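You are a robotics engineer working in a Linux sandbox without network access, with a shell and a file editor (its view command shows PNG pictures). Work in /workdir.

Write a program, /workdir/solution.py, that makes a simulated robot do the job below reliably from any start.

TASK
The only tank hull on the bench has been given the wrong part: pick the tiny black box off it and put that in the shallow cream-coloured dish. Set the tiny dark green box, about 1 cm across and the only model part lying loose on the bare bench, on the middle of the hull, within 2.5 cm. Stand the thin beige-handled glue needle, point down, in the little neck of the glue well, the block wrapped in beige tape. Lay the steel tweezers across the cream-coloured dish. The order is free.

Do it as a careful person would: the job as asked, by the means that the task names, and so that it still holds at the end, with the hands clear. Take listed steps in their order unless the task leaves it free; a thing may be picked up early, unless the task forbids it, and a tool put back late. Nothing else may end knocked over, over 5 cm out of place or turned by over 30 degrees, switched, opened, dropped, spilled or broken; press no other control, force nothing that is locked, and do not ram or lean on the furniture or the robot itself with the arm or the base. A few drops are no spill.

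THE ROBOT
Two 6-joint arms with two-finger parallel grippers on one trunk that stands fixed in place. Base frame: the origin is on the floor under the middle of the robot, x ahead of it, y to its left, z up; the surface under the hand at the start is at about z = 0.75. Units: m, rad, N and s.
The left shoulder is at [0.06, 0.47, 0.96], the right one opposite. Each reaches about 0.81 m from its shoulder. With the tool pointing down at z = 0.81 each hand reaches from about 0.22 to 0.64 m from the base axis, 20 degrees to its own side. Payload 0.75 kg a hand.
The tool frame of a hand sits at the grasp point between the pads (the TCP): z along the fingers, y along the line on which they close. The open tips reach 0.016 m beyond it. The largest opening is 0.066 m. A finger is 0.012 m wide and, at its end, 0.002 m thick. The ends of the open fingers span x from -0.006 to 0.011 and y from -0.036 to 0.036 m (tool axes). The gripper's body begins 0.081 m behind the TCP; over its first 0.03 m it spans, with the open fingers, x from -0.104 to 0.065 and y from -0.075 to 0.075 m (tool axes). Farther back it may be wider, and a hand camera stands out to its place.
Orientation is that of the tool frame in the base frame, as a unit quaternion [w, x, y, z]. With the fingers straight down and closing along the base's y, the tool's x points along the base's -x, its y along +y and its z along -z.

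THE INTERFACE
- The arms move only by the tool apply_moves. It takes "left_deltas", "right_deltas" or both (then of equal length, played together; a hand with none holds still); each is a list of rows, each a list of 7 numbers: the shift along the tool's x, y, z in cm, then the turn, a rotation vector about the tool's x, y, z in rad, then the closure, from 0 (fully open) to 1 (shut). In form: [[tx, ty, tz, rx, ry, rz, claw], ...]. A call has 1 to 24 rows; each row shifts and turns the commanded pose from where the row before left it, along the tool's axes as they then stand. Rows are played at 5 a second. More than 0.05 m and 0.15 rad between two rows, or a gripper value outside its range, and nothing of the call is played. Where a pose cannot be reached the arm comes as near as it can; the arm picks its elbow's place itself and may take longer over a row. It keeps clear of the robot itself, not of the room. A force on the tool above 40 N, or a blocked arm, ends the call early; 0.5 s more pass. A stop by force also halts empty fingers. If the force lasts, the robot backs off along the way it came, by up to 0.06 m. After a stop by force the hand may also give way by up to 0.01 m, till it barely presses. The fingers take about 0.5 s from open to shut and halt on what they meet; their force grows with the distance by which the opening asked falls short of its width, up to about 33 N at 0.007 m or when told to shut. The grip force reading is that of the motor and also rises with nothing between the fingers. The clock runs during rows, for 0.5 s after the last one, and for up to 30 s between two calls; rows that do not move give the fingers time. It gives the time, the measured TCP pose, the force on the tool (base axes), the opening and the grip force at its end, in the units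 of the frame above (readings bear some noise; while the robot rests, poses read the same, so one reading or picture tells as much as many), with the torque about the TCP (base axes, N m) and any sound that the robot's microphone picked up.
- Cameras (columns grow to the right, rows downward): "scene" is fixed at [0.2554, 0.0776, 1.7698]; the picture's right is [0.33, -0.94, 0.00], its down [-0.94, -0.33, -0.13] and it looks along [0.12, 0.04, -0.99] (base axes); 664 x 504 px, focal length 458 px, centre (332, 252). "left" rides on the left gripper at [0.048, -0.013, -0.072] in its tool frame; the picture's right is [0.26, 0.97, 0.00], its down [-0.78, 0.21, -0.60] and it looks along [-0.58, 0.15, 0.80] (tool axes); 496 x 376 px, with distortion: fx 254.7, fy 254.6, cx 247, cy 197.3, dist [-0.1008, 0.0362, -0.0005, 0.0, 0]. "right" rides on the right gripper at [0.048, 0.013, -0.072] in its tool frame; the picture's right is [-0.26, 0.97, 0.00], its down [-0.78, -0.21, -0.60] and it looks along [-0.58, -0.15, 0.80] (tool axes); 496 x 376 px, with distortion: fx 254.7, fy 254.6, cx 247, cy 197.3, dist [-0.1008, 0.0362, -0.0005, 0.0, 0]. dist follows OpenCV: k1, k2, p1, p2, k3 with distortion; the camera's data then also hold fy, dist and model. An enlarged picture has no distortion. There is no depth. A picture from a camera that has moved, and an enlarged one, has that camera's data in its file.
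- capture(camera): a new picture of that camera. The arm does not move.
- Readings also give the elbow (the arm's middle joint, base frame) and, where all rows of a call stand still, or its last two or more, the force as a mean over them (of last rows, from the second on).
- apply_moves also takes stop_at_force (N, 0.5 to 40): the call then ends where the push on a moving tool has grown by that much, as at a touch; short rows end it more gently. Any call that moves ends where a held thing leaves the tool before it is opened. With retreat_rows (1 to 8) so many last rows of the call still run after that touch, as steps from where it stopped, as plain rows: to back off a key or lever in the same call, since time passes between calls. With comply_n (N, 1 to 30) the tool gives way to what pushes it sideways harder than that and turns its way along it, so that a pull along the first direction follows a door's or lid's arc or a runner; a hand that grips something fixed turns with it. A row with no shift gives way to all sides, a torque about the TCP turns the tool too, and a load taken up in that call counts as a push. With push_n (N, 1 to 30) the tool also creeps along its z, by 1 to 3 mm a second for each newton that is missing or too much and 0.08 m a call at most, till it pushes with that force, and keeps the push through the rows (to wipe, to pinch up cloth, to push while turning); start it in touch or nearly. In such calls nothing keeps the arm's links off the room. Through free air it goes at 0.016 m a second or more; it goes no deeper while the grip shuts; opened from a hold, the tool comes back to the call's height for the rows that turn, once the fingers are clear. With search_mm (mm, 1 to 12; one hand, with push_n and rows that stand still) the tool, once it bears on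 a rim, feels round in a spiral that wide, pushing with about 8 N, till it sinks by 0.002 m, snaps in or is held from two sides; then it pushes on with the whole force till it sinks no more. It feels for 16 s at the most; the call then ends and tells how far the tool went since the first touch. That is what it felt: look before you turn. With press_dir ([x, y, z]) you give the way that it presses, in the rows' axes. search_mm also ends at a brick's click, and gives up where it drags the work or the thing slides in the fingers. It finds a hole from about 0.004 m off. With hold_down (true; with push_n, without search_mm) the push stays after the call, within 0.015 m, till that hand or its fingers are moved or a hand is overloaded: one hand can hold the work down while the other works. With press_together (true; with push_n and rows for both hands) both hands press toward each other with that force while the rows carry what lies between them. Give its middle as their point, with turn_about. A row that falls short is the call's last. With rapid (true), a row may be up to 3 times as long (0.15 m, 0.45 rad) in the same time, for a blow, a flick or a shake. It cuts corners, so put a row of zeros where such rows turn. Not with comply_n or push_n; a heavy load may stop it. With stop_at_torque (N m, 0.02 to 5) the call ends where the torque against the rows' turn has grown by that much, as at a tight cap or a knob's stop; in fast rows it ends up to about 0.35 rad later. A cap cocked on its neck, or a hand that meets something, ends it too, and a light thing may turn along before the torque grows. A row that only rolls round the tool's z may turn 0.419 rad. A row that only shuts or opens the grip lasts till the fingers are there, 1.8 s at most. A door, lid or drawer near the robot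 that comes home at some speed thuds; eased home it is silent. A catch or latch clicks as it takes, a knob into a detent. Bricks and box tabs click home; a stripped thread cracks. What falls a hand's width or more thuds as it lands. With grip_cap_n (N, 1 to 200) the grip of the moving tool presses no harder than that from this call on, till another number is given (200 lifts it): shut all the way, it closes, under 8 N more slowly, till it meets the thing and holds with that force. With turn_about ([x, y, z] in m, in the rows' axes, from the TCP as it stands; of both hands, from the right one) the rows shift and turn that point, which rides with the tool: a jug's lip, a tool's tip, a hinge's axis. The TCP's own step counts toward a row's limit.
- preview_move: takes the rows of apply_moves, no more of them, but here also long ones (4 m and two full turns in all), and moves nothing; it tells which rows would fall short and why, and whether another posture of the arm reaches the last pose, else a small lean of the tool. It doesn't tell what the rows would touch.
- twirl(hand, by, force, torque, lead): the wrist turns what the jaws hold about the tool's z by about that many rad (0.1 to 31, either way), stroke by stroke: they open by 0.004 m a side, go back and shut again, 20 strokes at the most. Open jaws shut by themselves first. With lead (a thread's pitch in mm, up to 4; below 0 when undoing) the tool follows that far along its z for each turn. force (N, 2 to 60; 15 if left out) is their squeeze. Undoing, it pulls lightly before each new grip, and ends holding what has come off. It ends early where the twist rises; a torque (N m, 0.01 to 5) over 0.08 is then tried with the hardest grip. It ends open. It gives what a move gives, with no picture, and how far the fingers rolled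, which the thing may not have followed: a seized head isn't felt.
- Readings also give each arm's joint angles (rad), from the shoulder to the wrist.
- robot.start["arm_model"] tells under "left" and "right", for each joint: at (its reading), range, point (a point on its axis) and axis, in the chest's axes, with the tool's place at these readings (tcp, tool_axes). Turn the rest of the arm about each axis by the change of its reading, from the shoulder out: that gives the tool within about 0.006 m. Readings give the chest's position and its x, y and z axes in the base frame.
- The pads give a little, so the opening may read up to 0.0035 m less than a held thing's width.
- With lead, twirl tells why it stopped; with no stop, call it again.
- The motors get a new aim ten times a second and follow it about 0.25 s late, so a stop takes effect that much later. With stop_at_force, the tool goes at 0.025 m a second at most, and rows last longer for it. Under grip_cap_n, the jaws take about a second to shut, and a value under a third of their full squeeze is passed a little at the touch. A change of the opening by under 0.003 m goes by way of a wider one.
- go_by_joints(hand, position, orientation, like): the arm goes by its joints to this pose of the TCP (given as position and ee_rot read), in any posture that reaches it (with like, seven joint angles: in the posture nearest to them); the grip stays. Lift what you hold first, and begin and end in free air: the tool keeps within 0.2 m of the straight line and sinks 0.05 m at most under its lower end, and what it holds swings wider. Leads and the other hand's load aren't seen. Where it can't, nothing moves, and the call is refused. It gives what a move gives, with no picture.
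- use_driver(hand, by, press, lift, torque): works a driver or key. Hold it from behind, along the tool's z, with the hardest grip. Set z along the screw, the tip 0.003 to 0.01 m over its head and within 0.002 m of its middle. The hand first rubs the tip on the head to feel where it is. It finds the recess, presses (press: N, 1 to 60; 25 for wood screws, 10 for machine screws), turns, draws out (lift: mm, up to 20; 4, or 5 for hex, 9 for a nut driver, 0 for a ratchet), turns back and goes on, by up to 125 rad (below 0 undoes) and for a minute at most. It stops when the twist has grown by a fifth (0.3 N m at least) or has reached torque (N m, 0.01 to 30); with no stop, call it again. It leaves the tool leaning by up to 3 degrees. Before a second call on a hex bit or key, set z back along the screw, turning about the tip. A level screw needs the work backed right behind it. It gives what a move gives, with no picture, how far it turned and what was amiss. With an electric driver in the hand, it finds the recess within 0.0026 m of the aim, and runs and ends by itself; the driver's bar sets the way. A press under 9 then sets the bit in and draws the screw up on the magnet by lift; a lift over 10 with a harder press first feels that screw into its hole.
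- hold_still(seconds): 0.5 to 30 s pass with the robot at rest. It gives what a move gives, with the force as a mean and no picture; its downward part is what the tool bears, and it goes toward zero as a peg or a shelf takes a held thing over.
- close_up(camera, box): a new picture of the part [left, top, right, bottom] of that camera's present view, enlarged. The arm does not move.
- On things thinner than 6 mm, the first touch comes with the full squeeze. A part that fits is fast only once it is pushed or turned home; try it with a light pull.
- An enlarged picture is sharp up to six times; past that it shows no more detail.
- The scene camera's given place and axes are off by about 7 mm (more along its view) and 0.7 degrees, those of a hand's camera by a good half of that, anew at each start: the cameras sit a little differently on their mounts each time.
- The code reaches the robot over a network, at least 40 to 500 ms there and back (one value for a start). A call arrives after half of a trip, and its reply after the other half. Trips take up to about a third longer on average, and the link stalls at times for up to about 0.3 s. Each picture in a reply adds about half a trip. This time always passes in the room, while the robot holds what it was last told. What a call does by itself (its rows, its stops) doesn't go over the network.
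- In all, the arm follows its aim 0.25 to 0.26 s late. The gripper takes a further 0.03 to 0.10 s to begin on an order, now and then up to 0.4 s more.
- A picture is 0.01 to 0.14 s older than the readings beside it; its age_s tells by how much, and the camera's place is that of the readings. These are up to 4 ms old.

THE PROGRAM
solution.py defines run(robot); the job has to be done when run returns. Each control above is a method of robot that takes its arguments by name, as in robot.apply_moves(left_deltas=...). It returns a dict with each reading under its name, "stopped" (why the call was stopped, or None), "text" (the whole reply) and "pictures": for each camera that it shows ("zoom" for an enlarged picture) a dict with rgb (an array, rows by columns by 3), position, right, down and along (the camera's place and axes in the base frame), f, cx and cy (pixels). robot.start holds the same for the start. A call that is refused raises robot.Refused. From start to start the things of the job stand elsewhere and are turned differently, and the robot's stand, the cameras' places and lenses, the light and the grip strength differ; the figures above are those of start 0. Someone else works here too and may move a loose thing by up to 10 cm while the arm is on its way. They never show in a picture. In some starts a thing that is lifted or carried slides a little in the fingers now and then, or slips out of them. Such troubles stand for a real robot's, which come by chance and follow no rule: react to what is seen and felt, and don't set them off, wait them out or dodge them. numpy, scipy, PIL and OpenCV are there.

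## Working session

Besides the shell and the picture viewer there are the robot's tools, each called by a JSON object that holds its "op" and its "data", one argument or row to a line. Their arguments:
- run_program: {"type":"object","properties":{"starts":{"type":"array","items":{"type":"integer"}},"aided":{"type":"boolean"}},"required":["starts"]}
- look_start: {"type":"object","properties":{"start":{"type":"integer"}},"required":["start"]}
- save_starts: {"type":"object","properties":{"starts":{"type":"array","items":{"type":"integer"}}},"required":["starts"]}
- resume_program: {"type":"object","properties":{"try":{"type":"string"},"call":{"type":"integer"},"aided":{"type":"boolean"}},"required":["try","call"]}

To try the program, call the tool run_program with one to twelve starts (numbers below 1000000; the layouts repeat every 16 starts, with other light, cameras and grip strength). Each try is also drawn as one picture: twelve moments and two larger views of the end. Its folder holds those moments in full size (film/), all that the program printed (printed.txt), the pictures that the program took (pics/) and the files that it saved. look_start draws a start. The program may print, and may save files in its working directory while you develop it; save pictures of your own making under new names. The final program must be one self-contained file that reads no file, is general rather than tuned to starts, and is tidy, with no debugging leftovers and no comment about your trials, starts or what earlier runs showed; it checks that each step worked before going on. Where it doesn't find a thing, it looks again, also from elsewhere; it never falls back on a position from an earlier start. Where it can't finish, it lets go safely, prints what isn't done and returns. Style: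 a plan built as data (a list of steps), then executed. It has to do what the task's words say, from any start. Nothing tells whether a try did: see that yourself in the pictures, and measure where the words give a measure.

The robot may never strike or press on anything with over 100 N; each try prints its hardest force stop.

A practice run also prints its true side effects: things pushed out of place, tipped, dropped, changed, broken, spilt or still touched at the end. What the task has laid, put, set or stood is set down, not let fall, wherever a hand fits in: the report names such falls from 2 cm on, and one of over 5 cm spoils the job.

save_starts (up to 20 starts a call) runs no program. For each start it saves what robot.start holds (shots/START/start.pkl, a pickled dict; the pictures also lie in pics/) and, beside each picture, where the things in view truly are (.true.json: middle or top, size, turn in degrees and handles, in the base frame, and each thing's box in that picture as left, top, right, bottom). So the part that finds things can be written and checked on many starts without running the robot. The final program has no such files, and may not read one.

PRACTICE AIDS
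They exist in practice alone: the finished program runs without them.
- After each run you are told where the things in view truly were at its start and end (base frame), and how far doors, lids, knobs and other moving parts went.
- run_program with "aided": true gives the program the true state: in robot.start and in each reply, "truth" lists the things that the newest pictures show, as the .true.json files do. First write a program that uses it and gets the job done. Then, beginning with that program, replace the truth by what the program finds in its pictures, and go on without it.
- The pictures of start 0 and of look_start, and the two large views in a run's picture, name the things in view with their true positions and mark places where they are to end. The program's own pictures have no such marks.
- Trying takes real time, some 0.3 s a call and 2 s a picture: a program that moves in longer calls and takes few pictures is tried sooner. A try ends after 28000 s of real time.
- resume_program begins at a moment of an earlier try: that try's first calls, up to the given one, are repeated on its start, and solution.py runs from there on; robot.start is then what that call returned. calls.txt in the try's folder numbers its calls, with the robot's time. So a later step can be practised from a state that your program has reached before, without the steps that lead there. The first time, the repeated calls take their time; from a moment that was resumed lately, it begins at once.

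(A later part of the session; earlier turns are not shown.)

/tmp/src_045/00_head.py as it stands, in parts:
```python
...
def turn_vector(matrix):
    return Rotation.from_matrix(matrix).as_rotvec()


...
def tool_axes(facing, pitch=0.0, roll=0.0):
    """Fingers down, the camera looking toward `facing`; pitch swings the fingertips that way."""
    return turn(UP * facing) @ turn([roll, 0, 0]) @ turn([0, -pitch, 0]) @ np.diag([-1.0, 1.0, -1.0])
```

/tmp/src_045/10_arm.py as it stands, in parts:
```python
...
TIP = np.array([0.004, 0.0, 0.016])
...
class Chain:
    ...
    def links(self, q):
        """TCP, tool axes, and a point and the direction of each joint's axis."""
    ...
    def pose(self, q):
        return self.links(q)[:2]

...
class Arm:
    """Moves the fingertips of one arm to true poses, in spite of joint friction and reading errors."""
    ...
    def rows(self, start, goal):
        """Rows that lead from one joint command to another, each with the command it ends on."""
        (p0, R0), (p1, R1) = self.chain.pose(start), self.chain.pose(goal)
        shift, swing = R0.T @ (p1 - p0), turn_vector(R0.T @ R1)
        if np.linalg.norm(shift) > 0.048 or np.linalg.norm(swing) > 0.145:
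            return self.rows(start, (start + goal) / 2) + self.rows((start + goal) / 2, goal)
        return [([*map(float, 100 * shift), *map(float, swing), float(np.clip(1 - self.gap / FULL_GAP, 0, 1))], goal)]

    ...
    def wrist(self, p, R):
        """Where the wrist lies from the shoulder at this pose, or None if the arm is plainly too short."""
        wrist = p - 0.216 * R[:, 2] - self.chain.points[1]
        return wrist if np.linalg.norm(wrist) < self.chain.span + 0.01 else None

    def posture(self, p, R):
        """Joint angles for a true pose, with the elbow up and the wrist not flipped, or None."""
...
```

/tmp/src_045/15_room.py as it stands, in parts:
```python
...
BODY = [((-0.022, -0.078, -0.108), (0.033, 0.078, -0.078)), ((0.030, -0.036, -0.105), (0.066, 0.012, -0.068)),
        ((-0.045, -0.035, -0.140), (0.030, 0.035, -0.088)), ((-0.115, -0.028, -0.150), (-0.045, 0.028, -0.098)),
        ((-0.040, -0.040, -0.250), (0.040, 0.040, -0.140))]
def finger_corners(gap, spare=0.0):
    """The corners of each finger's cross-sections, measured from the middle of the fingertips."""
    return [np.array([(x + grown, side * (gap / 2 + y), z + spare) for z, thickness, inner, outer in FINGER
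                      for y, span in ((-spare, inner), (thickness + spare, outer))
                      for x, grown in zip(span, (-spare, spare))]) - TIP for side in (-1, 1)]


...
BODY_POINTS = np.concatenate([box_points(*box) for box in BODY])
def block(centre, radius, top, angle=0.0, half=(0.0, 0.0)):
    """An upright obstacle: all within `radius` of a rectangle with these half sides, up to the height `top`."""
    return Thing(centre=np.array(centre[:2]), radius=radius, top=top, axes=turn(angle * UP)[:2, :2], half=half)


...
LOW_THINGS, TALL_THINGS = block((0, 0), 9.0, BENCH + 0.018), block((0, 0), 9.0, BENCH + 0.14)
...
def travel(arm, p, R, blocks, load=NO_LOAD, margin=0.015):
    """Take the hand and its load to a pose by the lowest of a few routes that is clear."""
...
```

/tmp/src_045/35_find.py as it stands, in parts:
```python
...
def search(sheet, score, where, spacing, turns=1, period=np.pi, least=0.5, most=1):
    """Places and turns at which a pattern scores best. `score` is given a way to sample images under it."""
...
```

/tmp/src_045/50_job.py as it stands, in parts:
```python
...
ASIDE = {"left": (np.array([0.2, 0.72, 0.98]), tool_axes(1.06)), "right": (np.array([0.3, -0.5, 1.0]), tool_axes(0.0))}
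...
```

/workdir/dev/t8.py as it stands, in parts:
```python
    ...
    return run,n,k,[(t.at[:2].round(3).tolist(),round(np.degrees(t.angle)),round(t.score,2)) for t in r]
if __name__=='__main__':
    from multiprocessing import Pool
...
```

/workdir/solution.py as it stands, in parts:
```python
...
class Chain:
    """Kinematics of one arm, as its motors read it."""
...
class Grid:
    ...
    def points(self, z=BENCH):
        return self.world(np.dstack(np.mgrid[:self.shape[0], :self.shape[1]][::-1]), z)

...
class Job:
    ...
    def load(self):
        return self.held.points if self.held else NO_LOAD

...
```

```bash
cd /workdir && head -75 runs/047_start232/full.txt | cut -c1-900
```

```text
-- call 2
  see hull ([0.4325, 0.1678, 0.763], 0, 1.0, '')
  see dish ([0.6331, 0.2584, 0.763], 0, 0.94, '')
  see well ([0.3284, 0.0068, 0.789], 95, 0.9, '')
  see black box None
  see green box ([0.4325, 0.1698, 0.763], -90, 0.1, True)
  see tweezers ([0.6348, 0.2558, 0.766], 209, 0.84, np.True_)
  see needle ([0.2724, 0.1005, 0.752], 113, 0.99, False)
== needle 1 621.1
  axes [293. -22.   0.] [15, 0, 20] 0.04
  axes [293. -22.   0.] [15, 0, 20] 0.04
  see needle ([0.2725, 0.1003, 0.752], 114, 0.99, False)
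  axes [294. -22.   0.] [15, 0, 20] 0.04
  axes [294. -22.   0.] [15, 0, 20] 0.04
  touch [0.7, 0.7, 0.6] 0.6 [-0.4  0.2] [-5.5, 7.8, 11.9]
  skim [0.3] [-3.0, 3.7, 8.7]
  gap 0.0099 3.8 [-1.2  1.8  2.7] [-0.7 -0.8  0.1]
  skim [0.4] [-3.5, 2.8, 9.3]
  gap 0.007 0.5 [-1.9  0.9  2.8] [ 0.2 -0.9 -0.2]
  skim [0.2] [-6.9, 10.8, 7.7]
  lean 0.0 8.3
  gap 0.0033 13.8 [-1.7  0.   2.6] [ 0.8 -0.1  0.1]
  gap 0.0033 13.5
  axes [-45.  68.   0.] [30, 0, 14] 0.02
  axes [-45.  68.   0.] [30, 0, 19] 0.02
  axes [-45.  68.   0.] [30, 0, 24] 0.02
  STOP ['t: 695.4', 'left_position: [0.2656, 0.1124, 0.8576]', 'left_ee_rot: [0.512, 0.318, 0.771, -0.205]', 'left_force: [0.7, -2.3, 8.0]', 'left_wrist_torque: [0.34, 0.39, 0.03]', 'left_finger_gap: 0.0033', 'left_grasp_force: 14.0', 'left_joint angles: [1.26, 0.339, 0.0, 2.515, 0.572, -0.92, -0.18]', 'left_elbow: [0.1073, 0.3229, 1.2246]', "left hand out of reach, approached as far as the arm can: row 7 (row 7: the arm would meet the robot's body; short by 0.011 m and 0.0 rad)", "left joints allow a turn about the tool's z of: [0.524, 0.0]"]
Trouble: the left arm was stopped: out of reach
-- call 42
  see hull ([0.4325, 0.1677, 0.763], 1, 1.0, '')
  see dish ([0.6331, 0.2584, 0.763], 0, 0.94, '')
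  see well ([0.3284, 0.0068, 0.789], 95, 0.9, '')
  see black box None
  see green box ([0.4323, 0.1698, 0.763], -93, 0.1, True)
  see tweezers ([0.6349, 0.2559, 0.766], 209, 0.83, np.True_)
== needle 2 706.9
  axes [-45.  68.   0.] [30, 0, 14] 0.02
  axes [-45.  68.   0.] [30, 0, 19] 0.02
  axes [-45.  68.   0.] [30, 0, 24] 0.02
  STOP ['t: 725.0', 'left_position: [0.2542, 0.5141, 0.8566]', 'left_ee_rot: [0.413, 0.305, 0.811, -0.279]', 'left_force: [3.1, 1.5, 4.9]', 'left_wrist_torque: [0.39, 0.24, 0.04]', 'left_finger_gap: 0.0033', 'left_grasp_force: 13.8', 'left_joint angles: [-1.098, 0.195, 0.0, 2.637, 0.962, 1.204, -2.615]', 'left_elbow: [0.1114, 0.5739, 1.2409]', "left hand out of reach, approached as far as the arm can: row 16 (row 16: the arm would meet the robot's body; short by 0.006 m and 0.07 rad)", "left joints allow a turn about the tool's z of: [0.0, -1.222]"]
Trouble: the left arm was stopped: out of reach
-- call 59
  see hull ([0.4325, 0.1678, 0.763], 1, 1.0, '')
  see dish ([0.6331, 0.2584, 0.763], 0, 0.94, '')
  see well ([0.3284, 0.0068, 0.789], 95, 0.9, '')
  see black box None
  see green box ([0.4323, 0.1698, 0.763], -90, 0.1, True)
  see tweezers ([0.6364, 0.2562, 0.766], 210, 0.82, np.True_)
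== needle 3 732.8
  axes [-45.  68.   0.] [30, 0, 14] 0.02
  axes [-45.  68.   0.] [30, 0, 19] 0.02
  axes [-45.  68.   0.] [30, 0, 24] 0.02
  STOP ['t: 751.0', 'left_position: [0.2508, 0.512, 0.853]', 'left_ee_rot: [0.384, 0.303, 0.824, -0.286]', 'left_force: [3.3, 1.9, 5.2]', 'left_wrist_torque: [0.43, 0.21, 0.04]', 'left_finger_gap: 0.0033', 'left_grasp_force: 13.6', 'left_joint angles: [-1.073, 0.175, 0.0, 2.637, 0.929, 1.176, -2.541]', 'left_elbow: [0.1104, 0.5667, 1.2468]', "left hand out of reach, approached as far as the arm can: row 16 (row 16: the arm would meet the robot's body; short by 0.007 m and 0.105 rad)", "left joints allow a turn about the tool's z of: [0.0, -1.222]"]
Trouble: the left arm was stopped: out of reach
-- call 74
  see hull ([0.4325, 0.1677, 0.763], 0, 1.0, '')
  see dish ([0.6331, 0.2584, 0.763], 0, 0.94, '')
  see well ([0.3284, 0.0068, 0.789], 95, 0.9, '')
  see black box None
  see green box ([0.4323, 0.1699, 0.763], -90, 0.1, True)
  see tweezers ([0.6348, 0.2558, 0.766], 209, 0.83, np.True_)
== needle 4 758.7
  axes [-45.  68.   0.] [30, 0, 14] 0.02
  axes [-45.  68.   0.] [30, 0, 19] 0.02
  axes [-45.  68.   0.] [30, 0, 24] 0.02
  STOP ['t: 776.3', 'left_position: [0.2489, 0.5084, 0.8527]', 'left_ee_rot: [0.369, 0.301, 0.83, -0.291]', 'left_force: [2.9, 1.5, 4.8]', 'left_wrist_torque: [0.45, 0.24, 0.03]', 'left_finger_gap: 0.0033', 'left_grasp_force: 13.6', 'left_joint angles: [-1.054, 0.157, 0.0, 2.644, 0.913, 1.166, -2.498]', 'left_elbow: [0.1119, 0.5612, 1.2499]', "left hand out of reach, approached as far as the arm can: row 15 (row 15: the arm would meet the robot's body; short by 0.005 m and 0.07 rad)", "left joints allow a turn about the tool's z of: [0.0, -1.222]"]
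Trouble: the left arm was stopped: out of reach
-- call 89
  see hull ([0.4325, 0.1676, 0.763], 0, 1.0, '')
  see dish ([0.6331, 0.2584, 0.763], 0, 0.94, '')
  see well ([0.3284, 0.0068, 0.789], 95, 0.9, '')
  see black box None
  see green box ([0.4325, 0.1697, 0.763], -90, 0.1, True)
  see tweezers ([0.6369, 0.2564, 0.766], 210, 0.82, np.True_)
== needle 5 783.7
```

```bash
cd /workdir && cat dev/build.sh && cat > dev/probe_body.py <<'E'
def run(robot):
    import pickle
    arm = Arm(robot, "left"); rng = np.random.default_rng(1); out = []
    helper = Arm(robot, "right")
    travel(helper, *ASIDE["right"], [TALL_THINGS])
    for phase, (p0, R0) in enumerate([(np.array([0.36, 0.3, 0.95]), tool_axes(-0.7)), (np.array([0.42, 0.1, 0.95]), tool_axes(-0.9, 1.2))]):
        travel(arm, p0, R0, [TALL_THINGS])
        n = 0
        while n < 260:
            R = tool_axes(rng.uniform(-3.1, 2), rng.uniform(-0.6, 1.5), rng.uniform(-0.5, 0.5))
            p = np.array([rng.uniform(0.05, 0.35), rng.uniform(-0.15, 0.75), rng.uniform(0.76, 1.0)])
            w = arm.wrist(p, R)
            if w is None or (w[0] > 0.12 and np.hypot(*w[:2]) > 0.25):
                continue
            q = arm.posture(p, R)
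            if q is None or q[4] * arm.q[4] < 0:
                continue
            qs = np.linspace(arm.command, q, 25); rows = []
            for a, b in zip(qs, qs[1:]):
                (pa, Ra), (pb, Rb) = arm.chain.pose(a), arm.chain.pose(b)
                rows.append([*map(float, 100 * Ra.T @ (pb - pa)), *map(float, turn_vector(Ra.T @ Rb)), 0.0])
            try: text = robot.preview_move(left_deltas=rows)["text"]
            except robot.Refused as e: text = 'REFUSED ' + str(e)
            out.append((qs, text)); n += 1
    pickle.dump((out, {k: v for k, v in robot.start.items() if k != 'pictures'}), open('body.pkl', 'wb'))
E
dev/build.sh dev/probe_body.py
```

```text
#!/bin/bash
cd /workdir; cat src/[0-9]*.py "$@" > solution.py; python3 -m py_compile solution.py
```

{"op": "run_program", "data": {
  "starts": [0],
  "aided": true
}}

```text
start 0: the program ran to its end; ended at 79 s after 525 calls; force stops 0; side effects: none; picture: runs/048_start0/film.png
truly, at the start (base frame, m): glue needle middle [0.32, 0.136, 0.752], turned 0.0 degrees; taped glue well middle [0.327, 0.0, 0.769], turned -90.0 degrees; stowage box middle [0.43, 0.17, 0.765], turned -90.0 degrees; dish flaps top [0.495, 0.288, 0.751], turned 132.0 degrees; stowage box middle [0.388, 0.277, 0.751], turned -45.0 degrees; glue-stained reject hull middle [0.43, 0.17, 0.759], turned 0.0 degrees; steel tweezers middle [0.668, 0.197, 0.754], turned 152.0 degrees; taped flap dish middle [0.495, 0.288, 0.756], turned 132.0 degrees; lid middle [0.474, -0.002, 0.868], turned 70.0 degrees; lid middle [0.5, 0.05, 0.878], turned -134.0 degrees; glue bottle middle [0.474, -0.002, 0.811], turned 70.0 degrees; glue remover bottle middle [0.5, 0.05, 0.816], turned -134.0 degrees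; hatch cover middle [0.383, -0.066, 0.752], turned -90.0 degrees; hatch cover middle [0.395, -0.06, 0.752], turned -50.0 degrees; black dipping cap middle [0.274, 0.023, 0.754], turned -90.0 degrees; hatch cover middle [0.404, -0.069, 0.755], turned -20.0 degrees
truly, at the end (base frame, m): taped glue well middle [0.327, 0.0, 0.769], turned -90.0 degrees; stowage box middle [0.43, 0.17, 0.765], turned -90.0 degrees; dish flaps top [0.495, 0.288, 0.751], turned 132.0 degrees; stowage box middle [0.388, 0.277, 0.751], turned -45.0 degrees; glue-stained reject hull middle [0.43, 0.17, 0.759], turned 0.0 degrees; steel tweezers middle [0.668, 0.197, 0.754], turned 152.0 degrees; taped flap dish middle [0.495, 0.288, 0.756], turned 132.0 degrees; lid middle [0.5, 0.05, 0.878], turned -134.0 degrees; lid middle [0.474, -0.002, 0.868], turned 70.0 degrees; glue remover bottle middle [0.5, 0.05, 0.816], turned -134.0 degrees; glue bottle middle [0.474, -0.002, 0.811], turned 70.0 degrees; black dipping cap middle [0.274, 0.023, 0.754], turned -90.0 degrees; wheel dish middle [0.407, -0.079, 0.757], turned -90.0 degrees; domed cream lid middle [0.484, -0.091, 0.779], turned -90.0 degrees; mud flap middle [0.498, 0.27, 0.754], turned -129.0 degrees; mud flap middle [0.51, 0.271, 0.754], turned 52.0 degrees
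```

```bash
cd /workdir && cp /tmp/solution_045.py solution.py && cat > dev/body.py <<'E'
import sys,pickle,re,collections
sys.path.insert(0,'/workdir')
from solution import *
out,st=pickle.load(open('/workdir/runs/048_start0/body.pkl','rb'))
ch=Chain(st,'left')
if __name__=='__main__':
    c=collections.Counter(re.sub(r'[-\d.]+','#',t)[:170] for _,t in out)
    for k,v in c.most_common(12):print(v,k)
    print([t for _,t in out if 'body' in t][0])
    print(ch.points.round(3),ch.limits.round(2))
E
python3 dev/body.py
```

```text
330 every row is in reach
19 left hand would fall short: row # (row #: the arm would meet the robot's body; short by # m and # rad; no clear posture reaches the last pose from here; it does with the 
17 left hand would fall short: row #, #, #, #, #, #, # (row #: the arm would meet the robot's body; short by # m and # rad; no clear posture reaches the last pose from here)
16 left hand would fall short: row #, #, #, #, #, #, #, # (row #: the arm would meet the robot's body; short by # m and # rad; no clear posture reaches the last pose from he
13 left hand would fall short: row #, #, #, #, # (row #: the arm would meet the robot's body; short by # m and # rad; no clear posture reaches the last pose from here)
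13 left hand would fall short: row #, #, #, #, #, #, #, #, # (row #: the arm would meet the robot's body; short by # m and # rad; no clear posture reaches the last pose from
12 left hand would fall short: row #, #, # (row #: the arm would meet the robot's body; short by # m and # rad; no clear posture reaches the last pose from here; it does wit
11 left hand would fall short: row #, #, #, #, #, # (row #: the arm would meet the robot's body; short by # m and # rad; no clear posture reaches the last pose from here)
10 left hand would fall short: row #, #, #, #, #, #, #, #, #, # (row #: the arm would meet the robot's body; short by # m and # rad; no clear posture reaches the last pose f
9 left hand would fall short: row #, # (row #: the arm would meet the robot's body; short by # m and # rad; no clear posture reaches the last pose from here)
9 left hand would fall short: row #, #, # (row #: the arm would meet the robot's body; short by # m and # rad; no clear posture reaches the last pose from here)
9 left hand would fall short: row #, #, #, # (row #: the arm would meet the robot's body; short by # m and # rad; no clear posture reaches the last pose from here)
left hand would fall short: row 19, 20, 21, 22, 23, 24 (row 19: the arm would meet the robot's body; short by 0.006 m and 0.035 rad; no clear posture reaches the last pose from here)
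[[0.06  0.47  0.912]
 [0.06  0.47  0.96 ]
 [0.107 0.445 1.261]
 [0.279 0.354 1.218]
 [0.366 0.308 1.196]
 [0.365 0.308 1.091]] [[-3.05  3.05]
 [-1.82  1.22]
 [ 0.03  3.11]
 [-3.05  3.05]
 [-1.83  2.2 ]
 [-3.05  3.05]]
```

```bash
cd /workdir && cat >> dev/body.py <<'E'
ok,bad=[],[]
for qs,t in out:
    m=re.search(r"row (\d+): the arm would meet",t)
    if t.startswith('every'):ok+=list(qs[12::2])
    elif m:
        k=int(m.group(1));bad.append(qs[k]);ok+=list(qs[max(0,k-8):k])
    elif __name__=='__main__':print(t[:200])
ok,bad=np.array(ok),np.array(bad)
def feats(q):
    p,R,pts,ax=ch.links(q);return np.r_[pts[4],pts[5],p,pts[2]]
if __name__=='__main__':
    import matplotlib;matplotlib.use('Agg');import matplotlib.pyplot as P
E
python3 -c "import matplotlib" 2>&1; cat > dev/body2.py <<'E'
from body import *
F,G=np.array([feats(q) for q in ok]),np.array([feats(q) for q in bad])
extra=np.array([[1.26,.339,2.515,.572,-.92,-.18],[-1.098,.195,2.637,.962,1.204,-2.615],[-1.054,.157,2.644,.913,1.166,-2.498]])
E_=np.array([feats(q) for q in extra])
im=np.full((1000,1500,3),255,np.uint8)
def panel(k,fx,fy,xr,yr,name):
    ox,oy=k%3*500,k//3*500
    for (A,Q),c,r in(((F,ok),(200,200,200),1),((G,bad),(0,0,255),2),((E_,extra),(255,0,0),4)):
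        for x,y in zip(fx(A,Q),fy(A,Q)):
            u,v=(x-xr[0])/(xr[1]-xr[0]),(y-yr[0])/(yr[1]-yr[0])
            if 0<u<1 and 0<v<1:cv2.circle(im,(int(ox+500*u),int(oy+500-500*v)),r,c,-1)
    cv2.putText(im,f'{name} {xr} {yr}',(ox+5,oy+15),0,.5,(0,0,0));cv2.rectangle(im,(ox,oy),(ox+499,oy+499),(0,0,0))
panel(0,lambda A,Q:A[:,0],lambda A,Q:A[:,1],(-.3,.7),(-.15,.85),'wrist5 xy')
panel(1,lambda A,Q:A[:,3],lambda A,Q:A[:,4],(-.3,.7),(-.15,.85),'pt6 xy')
panel(2,lambda A,Q:A[:,6],lambda A,Q:A[:,7],(-.3,.7),(-.15,.85),'tcp xy')
panel(3,lambda A,Q:Q[:,2],lambda A,Q:Q[:,4],(1.5,3.2),(0,2.3),'elbow vs wrist')
panel(4,lambda A,Q:np.hypot(A[:,3]-.06,A[:,4]-.47),lambda A,Q:A[:,5],(0,.5),(.75,1.25),'pt6 r z')
panel(5,lambda A,Q:A[:,3],lambda A,Q:A[:,5],(-.1,.4),(.75,1.25),'pt6 x z')
cv2.imwrite('/workdir/v/body.png',im)
E
cd dev && python3 body2.py
```

```text
Traceback (most recent call last):
  File "<string>", line 1, in <module>
    import matplotlib
ModuleNotFoundError: No module named 'matplotlib'
```

View /workdir/v/body.png

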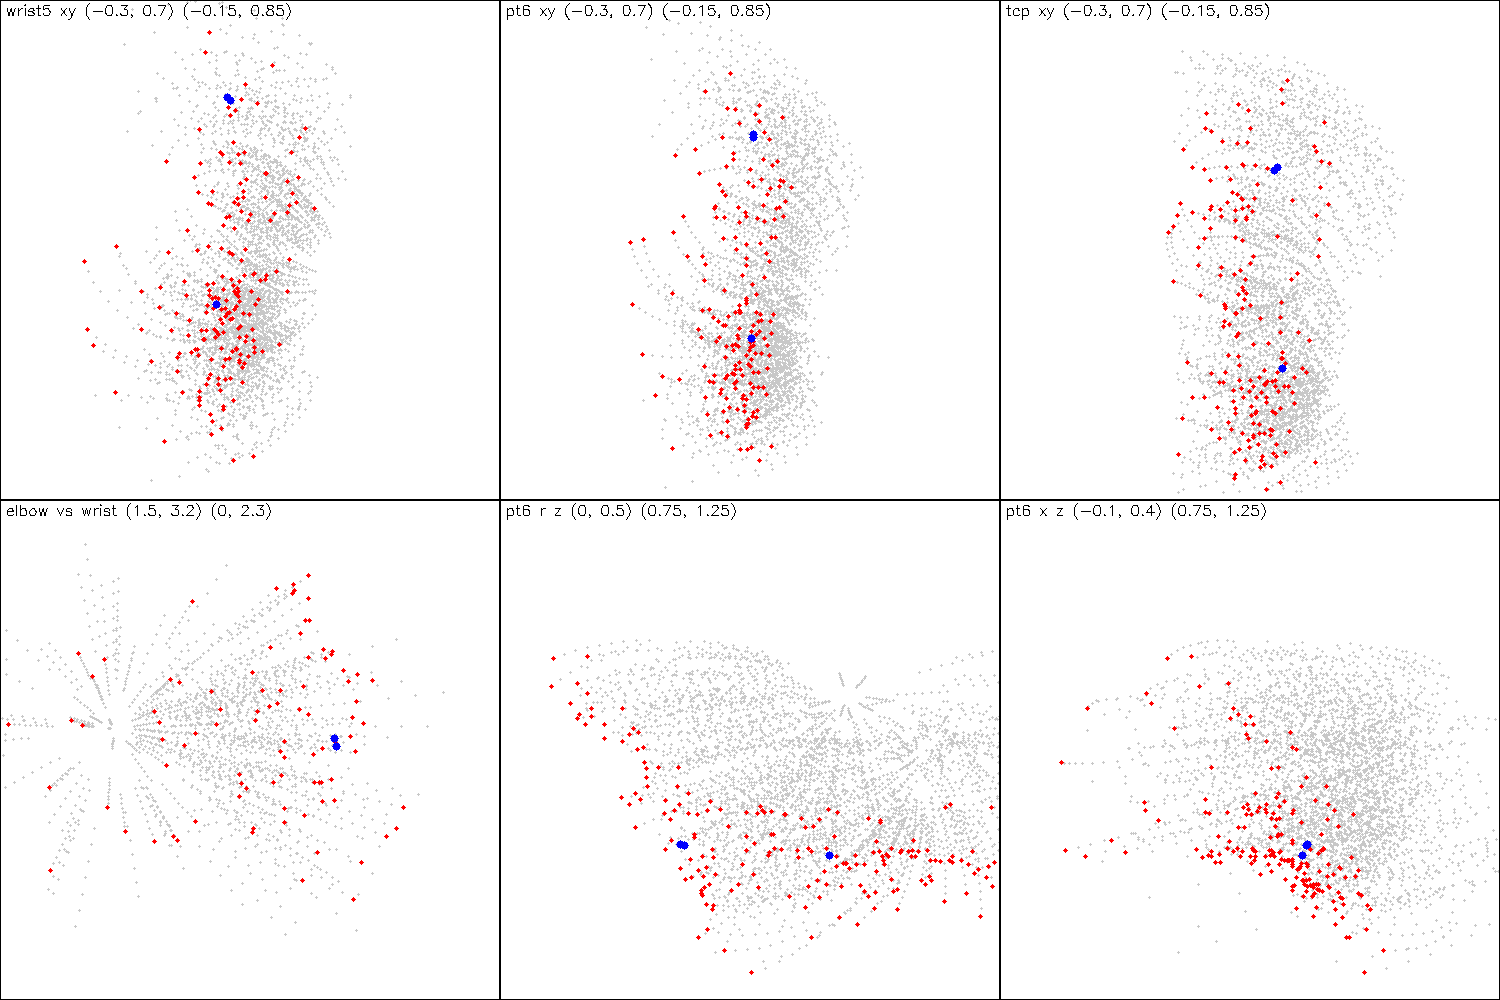

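```bash
cd /workdir/dev && export OMP_NUM_THREADS=1 && cat > body3.py <<'E'
from body import *
from scipy.optimize import differential_evolution
extra=np.array([[1.26,.339,2.515,.572,-.92,-.18],[-1.098,.195,2.637,.962,1.204,-2.615],[-1.054,.157,2.644,.913,1.166,-2.498]])
def pts(q):
    p,R=ch.pose(q);return p+R@TIP+BODY_POINTS[::2]@R.T
rng=np.random.default_rng(0)
O=np.array([pts(q) for q in ok]);B=np.array([pts(q) for q in np.r_[bad,extra]])
O=O[O[:,:,0].min(1)<.2];print(O.shape,B.shape)
def blocks(x):return [block((x[0],0),x[1],x[2],0,(0,.47)),block((.06,.47),x[3],x[4])]
def cl(A,x):
    def outside(a,b):return np.where((a>0)&(b>0),np.hypot(a,b),np.maximum(a,b))
    a=outside(np.hypot(A[...,0]-x[0],np.maximum(abs(A[...,1])-.47,0))-x[1],A[...,2]-x[2]).min(1)
    b=outside(np.hypot(A[...,0]-.06,A[...,1]-.47)-x[3],A[...,2]-x[4]).min(1)
    return a,b
Os=O[rng.choice(len(O),700,replace=False)].astype(np.float32);Bs=B.astype(np.float32)
def loss(x):
    o,b=np.minimum(*cl(Os,x)),np.minimum(*cl(Bs,x))
    return np.maximum(b-x[5],0).mean()*3+np.maximum(x[5]-o,0).mean()*3
from scipy.optimize import minimize
r=minimize(loss,[.04,.06,.87,.07,1.05,.02],method='Nelder-Mead',options=dict(maxfev=350,initial_simplex=np.array([.04,.06,.87,.07,1.05,.02])+np.r_[np.zeros((1,6)),.03*np.eye(6)]))
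x=r.x;print(x.round(3),r.fun)
o,b=np.minimum(*cl(O,x)),np.minimum(*cl(B,x))
print('bad',np.percentile(b,[0,10,50,90,95,99,100]).round(3),b[-3:].round(3));print('ok',np.percentile(o,[0,1,5,10,25]).round(3))
for i in np.argsort(-b)[:12]:
    q=np.r_[bad,extra][i];print(b[i].round(3),q.round(2),ch.links(q)[2][4].round(2),ch.pose(q)[0].round(2))
E
python3 body3.py
```

```text
(3381, 225, 3) (193, 225, 3)
[-0.263  0.456  0.927  0.148  1.06  -0.044] 0.02561688132403213
bad [-0.114 -0.094 -0.064 -0.026 -0.017 -0.007  0.003] [-0.053 -0.047 -0.051]
ok [-0.157 -0.094 -0.075 -0.063 -0.04 ]
0.003 [-0.45  0.5   2.36  0.37  1.51  2.4 ] [0.31 0.59 0.91] [0.19 0.45 0.84]
-0.002 [ 0.56  0.05  2.43  0.29  1.   -1.78] [0.28 0.33 1.02] [0.2  0.32 0.84]
-0.008 [-1.26 -0.79  2.44  0.06  1.89 -1.84] [0.1  0.59 1.19] [0.09 0.51 1.01]
-0.008 [ 1.06  0.07  2.31 -0.08  1.04 -0.63] [0.2  0.22 1.04] [0.19 0.28 0.85]
-0.01 [ 1.37  0.45  1.67 -0.14  0.98 -1.41] [0.15 0.04 1.05] [0.17 0.03 0.85]
-0.012 [ 1.63  0.64  1.32 -0.17  1.06  2.81] [ 0.03 -0.03  1.05] [ 0.06 -0.06  0.85]
-0.015 [-0.41  0.04  2.42  0.1   1.62  2.33] [0.3  0.58 1.03] [0.16 0.49 0.91]
-0.015 [ 1.31  0.23  2.07 -0.22  1.08 -0.33] [0.15 0.13 1.04] [0.18 0.18 0.85]
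-0.016 [ 1.4  -0.98  2.5   0.02  1.91  2.76] [0.07 0.39 1.19] [0.06 0.44 1.  ]
-0.016 [ 0.78 -0.06  2.47  0.36  1.12 -1.34] [0.23 0.3  1.04] [0.14 0.3  0.86]
-0.017 [1.14 0.28 2.05 0.19 1.2  0.1 ] [0.21 0.15 1.03] [0.15 0.2  0.84]
-0.018 [-0.93  0.49  2.25  0.28  1.34 -1.91] [0.24 0.72 0.92] [0.2  0.56 0.8 ]
```

```bash
cd /workdir/dev && export OMP_NUM_THREADS=1 && cat > body3.py <<'E'
from body import *
from scipy.optimize import differential_evolution
extra=np.array([[1.26,.339,2.515,.572,-.92,-.18],[-1.098,.195,2.637,.962,1.204,-2.615],[-1.054,.157,2.644,.913,1.166,-2.498]])
corners=np.array([c for lo,hi in BODY for c in itertools.product(*zip(lo,hi))])-TIP
SH=np.r_[corners,np.concatenate(finger_corners(.066))[::3]]
def pts(q):
    p,R=ch.pose(q);return p+R@TIP+SH@R.T
rng=np.random.default_rng(0)
O=np.array([pts(q) for q in ok],np.float32);B=np.array([pts(q) for q in np.r_[bad,extra]],np.float32)
O=O[O[:,:,0].min(1)<.2];print(O.shape,B.shape)
def cl(A,x):
    def outside(a,b):return np.where((a>0)&(b>0),np.hypot(a,b),np.maximum(a,b))
    a=outside(np.hypot(A[...,0],np.maximum(abs(A[...,1])-.47,0))-x[0],A[...,2]-x[1]).min(1)
    b=outside(np.hypot(A[...,0]-.06,A[...,1]-.47)-x[2],A[...,2]-x[3]).min(1)
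    return a,b
Os=O[rng.choice(len(O),900,replace=False)]
def loss(x):
    o,b=np.minimum(*cl(Os,x)),np.minimum(*cl(B,x))
    return np.maximum(b-x[4],0).mean()+np.maximum(x[4]-o,0).mean()*2
r=differential_evolution(loss,[(.02,.2),(.7,1),(.02,.16),(.8,1.2),(0,.06)],maxiter=40,popsize=10,seed=0,polish=False)
x=r.x;print(x.round(3),r.fun)
o,b=np.minimum(*cl(O,x)),np.minimum(*cl(B,x))
print('bad',np.percentile(b,[0,10,50,90,95,99,100]).round(3),b[-3:].round(3));print('ok',np.percentile(o,[0,1,5,10,25]).round(3))
for i in np.argsort(-b)[:12]:
    q=np.r_[bad,extra][i];print(b[i].round(3),q.round(2),ch.links(q)[2][4].round(2),ch.pose(q)[0].round(2))
E
python3 body3.py
```

```text
(3410, 54, 3) (193, 54, 3)
[0.184 0.834 0.076 0.978 0.   ] 0.002874005706470167
bad [-0.039 -0.022 -0.01   0.005  0.012  0.018  0.031] [-0.007  0.008  0.014]
ok [-0.051 -0.018 -0.006  0.002  0.018]
0.031 [-1.38  0.48  2.22  0.56  1.42 -2.41] [0.12 0.78 0.93] [0.2  0.63 0.83]
0.027 [-0.97 -0.15  2.7   0.02  0.46 -0.83] [0.16 0.62 1.02] [0.18 0.64 0.82]
0.017 [-0.84 -0.18  2.46 -0.01  1.42 -1.82] [0.22 0.64 1.07] [0.14 0.57 0.9 ]
0.015 [-0.08 -0.11  2.56  0.24  1.13 -1.59] [0.28 0.49 1.03] [0.2  0.44 0.86]
0.015 [ 0.43 -1.04  2.72 -0.41  1.5  -1.84] [0.12 0.44 1.13] [0.15 0.52 0.95]
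0.015 [-0.41  0.04  2.42  0.1   1.62  2.33] [0.3  0.58 1.03] [0.16 0.49 0.91]
0.014 [ 0.11 -0.01  2.52  0.44  1.34 -2.15] [0.29 0.44 1.02] [0.17 0.37 0.88]
0.014 [-1.02 -0.05  2.44 -0.04  1.36  1.42] [0.19 0.68 1.04] [0.12 0.59 0.88]
0.014 [-1.05  0.16  2.64  0.91  1.17 -2.5 ] [0.16 0.65 0.96] [0.25 0.51 0.85]
0.012 [ 0.13  0.12  2.39  0.1   1.42 -2.17] [0.33 0.43 1.01] [0.19 0.43 0.87]
0.011 [-0.33  0.17  2.54 -0.5   0.85  1.98] [0.28 0.55 0.97] [0.2  0.59 0.8 ]
0.009 [ 1.43  0.45  1.93 -0.86  0.77  2.51] [0.11 0.08 0.99] [0.22 0.06 0.82]
```

```bash
cd /workdir && for d in runs/0[2-4]*; do f=$d/printed.txt; [ -f $f ] && grep -H "Trouble" $f | grep -v "Trouble?" | sed 's#runs/##;s#/printed.txt:Trouble:##' ; done | cut -c1-110 | uniq -c | tail -70; ls runs | cut -c1-3 | uniq -c | awk '{printf "%s:%s ",$2,$1}'
```

```text
      1 031_start52 the fingers do not hold the tweezers
      6 031_start56 a close look does not show the tweezers
      1 032_start56 the fingers do not hold the tweezers
      5 032_start56 no picture shows the tweezers
      1 032_start61 the fingers do not hold the needle
      1 034_start120 the fingers do not hold the tweezers
      1 034_start56 the fingers do not hold the tweezers
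      1 034_start73 the fingers do not hold the tweezers
      1 034_start88 the fingers do not hold the tweezers
      1 035_start101 the fingers do not hold the tweezers
      1 035_start105 the fingers do not hold the tweezers
      5 035_start105 there is no room for the hand at [0.692 0.103 0.75 ]
      1 035_start136 the fingers do not hold the tweezers
      1 036_start105 the tweezers lay too far off and need a new grip
      1 037_start121 the fingers do not hold the tweezers
      1 037_start137 the tweezers lay too far off and need a new grip
      1 037_start137 the fingers do not hold the needle
      1 037_start168 the tweezers lay too far off and need a new grip
      1 037_start168 the fingers do not hold the needle
      1 037_start184 the left arm was stopped: stopped in row 2 (left hand): the held thing left the tool; the command
      1 038_start101 (test) black box let fall at [0.568 0.268 0.807]
      1 038_start101 (test) green box let fall at [0.364 0.193 0.79 ]
      1 038_start101 (test) green box let fall at [0.433 0.165 0.788]
      1 038_start101 (test) tweezers let fall at [0.51  0.182 0.792]
      1 038_start101 the fingers do not hold the tweezers
      1 038_start101 (test) tweezers let fall at [0.559 0.269 0.809]
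      1 038_start101 (test) needle let fall at [ 0.316 -0.014  0.866]
      8 038_start101 no picture shows the needle
      1 038_start110 (test) black box let fall at [0.459 0.285 0.804]
      1 038_start110 (test) black box let fall at [0.472 0.329 0.804]
      1 038_start110 (test) green box let fall at [0.425 0.166 0.789]
      1 038_start110 (test) tweezers let fall at [0.454 0.341 0.787]
      1 038_start110 (test) needle let fall at [0.318 0.007 0.856]
      8 038_start110 no picture shows the needle
      1 038_start113 (test) black box let fall at [0.491 0.279 0.802]
      1 038_start113 (test) black box let fall at [0.499 0.305 0.788]
      1 038_start113 (test) green box let fall at [0.35  0.274 0.783]
      1 038_start113 (test) green box let fall at [0.442 0.174 0.788]
      1 038_start113 the fingers do not hold the tweezers
      1 038_start113 (test) tweezers let fall at [0.569 0.282 0.796]
      1 038_start113 (test) tweezers let fall at [0.506 0.328 0.807]
      1 038_start113 (test) needle let fall at [ 0.301 -0.034  0.832]
      2 038_start113 a close look does not show the needle
      1 038_start113 the left arm was stopped: stopped in row 5 (left hand): the held thing left the tool; the command
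      5 038_start113 no picture shows the needle
      1 038_start114 (test) black box let fall at [0.43  0.237 0.804]
      1 038_start114 (test) green box let fall at [0.449 0.171 0.788]
      1 038_start114 the fingers do not hold the tweezers
      1 038_start114 (test) tweezers let fall at [0.418 0.263 0.79 ]
      1 038_start114 (test) needle let fall at [0.358 0.007 0.851]
      1 038_start114 the fingers do not hold the needle
      1 038_start114 (test) needle let fall at [0.39  0.024 0.893]
      1 038_start114 a close look does not show the needle
      1 039_start200 the tweezers lay too far off and need a new grip
      1 039_start201 the tweezers lay too far off and need a new grip
      5 039_start201 the hand does not reach the tweezers
      1 039_start206 a close look does not show the needle
      5 039_start206 no picture shows the needle
      1 039_start208 the right arm was stopped: stopped in row 22 (right hand): the arm was blocked; the commanded pos
      1 039_start210 the needle is not seen over the well
      3 042_start206 the needle lay awkwardly; now for a new grip
      1 043_start201 the tweezers lay awkwardly; now for a new grip
      1 044_start206 the needle lay awkwardly; now for a new grip
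      1 045_start230 the fingers do not hold the needle
      1 045_start232 the tweezers lay awkwardly; now for a new grip
      1 045_start232 the fingers do not hold the needle
      5 045_start232 the left arm was stopped: out of reach
      1 045_start233 the tweezers lay awkwardly; now for a new grip
      1 046_start232 the tweezers lay awkwardly; now for a new grip
      6 047_start232 the left arm was stopped: out of reach
002:1 003:1 004:2 005:1 006:4 007:2 008:12 009:2 010:1 011:2 012:4 013:1 014:1 015:1 016:1 017:1 018:4 019:1 020:1 021:8 022:8 023:1 024:1 025:1 026:1 027:1 028:8 029:6 030:1 031:6 032:8 033:1 034:6 035:10 036:1 037:10 038:4 039:10 041:2 042:1 043:1 044:1 045:10 046:1 047:1 048:1 
```

```bash
cd /workdir && sed -n 1,400p runs/045_start230/calls.txt | awk '{printf "%s:%s:%s ", $1,$2,substr($4,1,2)}' | tr ' ' '\n' | sed -n 165,235p | tr '\n' ' '; cat dev/plan.py
```

```text
165:295.8:ap 166:297.2:ap 167:297.3:ca 168:297.4:cl 169:298.8:ap 170:300.4:ap 171:302.0:ap 172:303.0:ap 173:304.0:ap 174:306.2:ap 175:308.2:ap 176:310.0:ap 177:315.6:ap 178:316.9:ap 179:317.0:ca 180:317.1:cl 181:317.2:cl 182:317.4:cl 183:317.5:cl 184:326.3:ap 185:331.9:ap 186:333.7:ap 187:333.8:ca 188:333.9:cl 189:338.8:ap 190:340.1:ap 191:341.7:ap 192:343.3:ap 193:344.3:ap 194:345.3:ap 195:346.2:ap 196:347.2:ap 197:348.2:ap 198:350.2:ap 199:351.8:ap 200:353.2:ap 201:354.9:ap 202:356.0:ap 203:357.9:ap 204:359.6:ap 205:361.3:ap 206:362.6:ap 207:363.6:ap 208:364.9:ap 209:367.1:ap 210:368.3:ap 211:369.5:ap 212:371.1:ap 213:376.8:ap 214:378.5:ap 215:378.6:ca 216:378.7:cl 217:378.8:cl 218:378.9:cl 219:379.0:cl 220:387.6:ap 221:393.3:ap 222:394.9:ap 223:395.0:ca 224:395.1:cl 225:399.6:ap 226:401.0:ap 227:402.6:ap 228:404.1:ap 229:405.1:ap 230:406.1:ap 231:407.1:ap 232:408.1:ap 233:410.1:ap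 234:411.6:ap 235:413.0:ap from lib import *
import solution as S
S.DEBUG=0
def test(s):
    D=data(s);job=Job(Thing(start=D.st,Refused=KeyError));job.arm.errors=D.L.errors;out=[]
    f=f'/tmp/seen{s}.pkl'
    job.map=D.tiles
    if os.path.exists(f):job.lids,job.seen=pickle.load(open(f,'rb'))
    else:
        job.lids=find_lids(D.tiles)
        for n in FINDERS:job.update(n,D.tiles)
        pickle.dump((job.lids,job.seen),open(f,'wb'))
    def follow(self,path,**o):
        q0=self.q;self.q=np.array(path[-1]);self.top=max(getattr(self,'top',0),max(self.true_pose(q)[0][2] for q in path));return q0,self.q,np.zeros(6)
    def grip(self,gap,**o):self.gap=gap;self.opening=max(gap,.004);self.squeeze=10
    Arm.follow=follow;Arm.push=lambda *a:None;Arm.grip=grip;Arm.examine=lambda *a:None
    old=S.choose_pose
    def ca(*a,**k):
        r=old(*a,**k);ca.last=r;return r
    S.choose_pose=ca
    def upd(n,P,around=None,radius=None):
        if n not in job.seen:job.seen[n]=Thing(at=around,placed=True)
        return job.seen[n]
    job.update=upd
    def sn(job,sh,wire):
        for f in SIDE_VIEWS:
            R=tool_axes(f,np.radians(32));p=viewpoint(job.helper,job.seen['well'].at+.025*UP,R,.25,.3)
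            if job.helper.posture(p,R) is None:out.append('NOSIDE%d'%np.degrees(f))
        if not job.held:return sh,-UP
        return sh,job.arm.true_pose()[1]@unit(job.held.points[-1]-job.held.points[0])
    S.sight_needle=sn;S.skim=lambda *a:True
    for step in PLAN:
        try:
            job.step_aside()
            for fn in(step.pick,step.put):
                job.arm.top=0;fn(job,step.thing);r=ca.last
                out.append('%d/%d/%d(%.1f)'%(*np.round(np.degrees(r.way[1:4])),r.cost))
            out.append('top%d |'%((job.arm.top-BENCH)*1e3))
        except Trouble as e:out.append('TROUBLE '+str(e));job.held=None
    S.choose_pose=old
    return f'{s} '+' '.join(out)
if __name__=='__main__':
    from multiprocessing import Pool
    with Pool(2) as p:
        for r in p.imap(test,[int(a) for a in sys.argv[1:]] or range(16)):print(r,flush=True)
```

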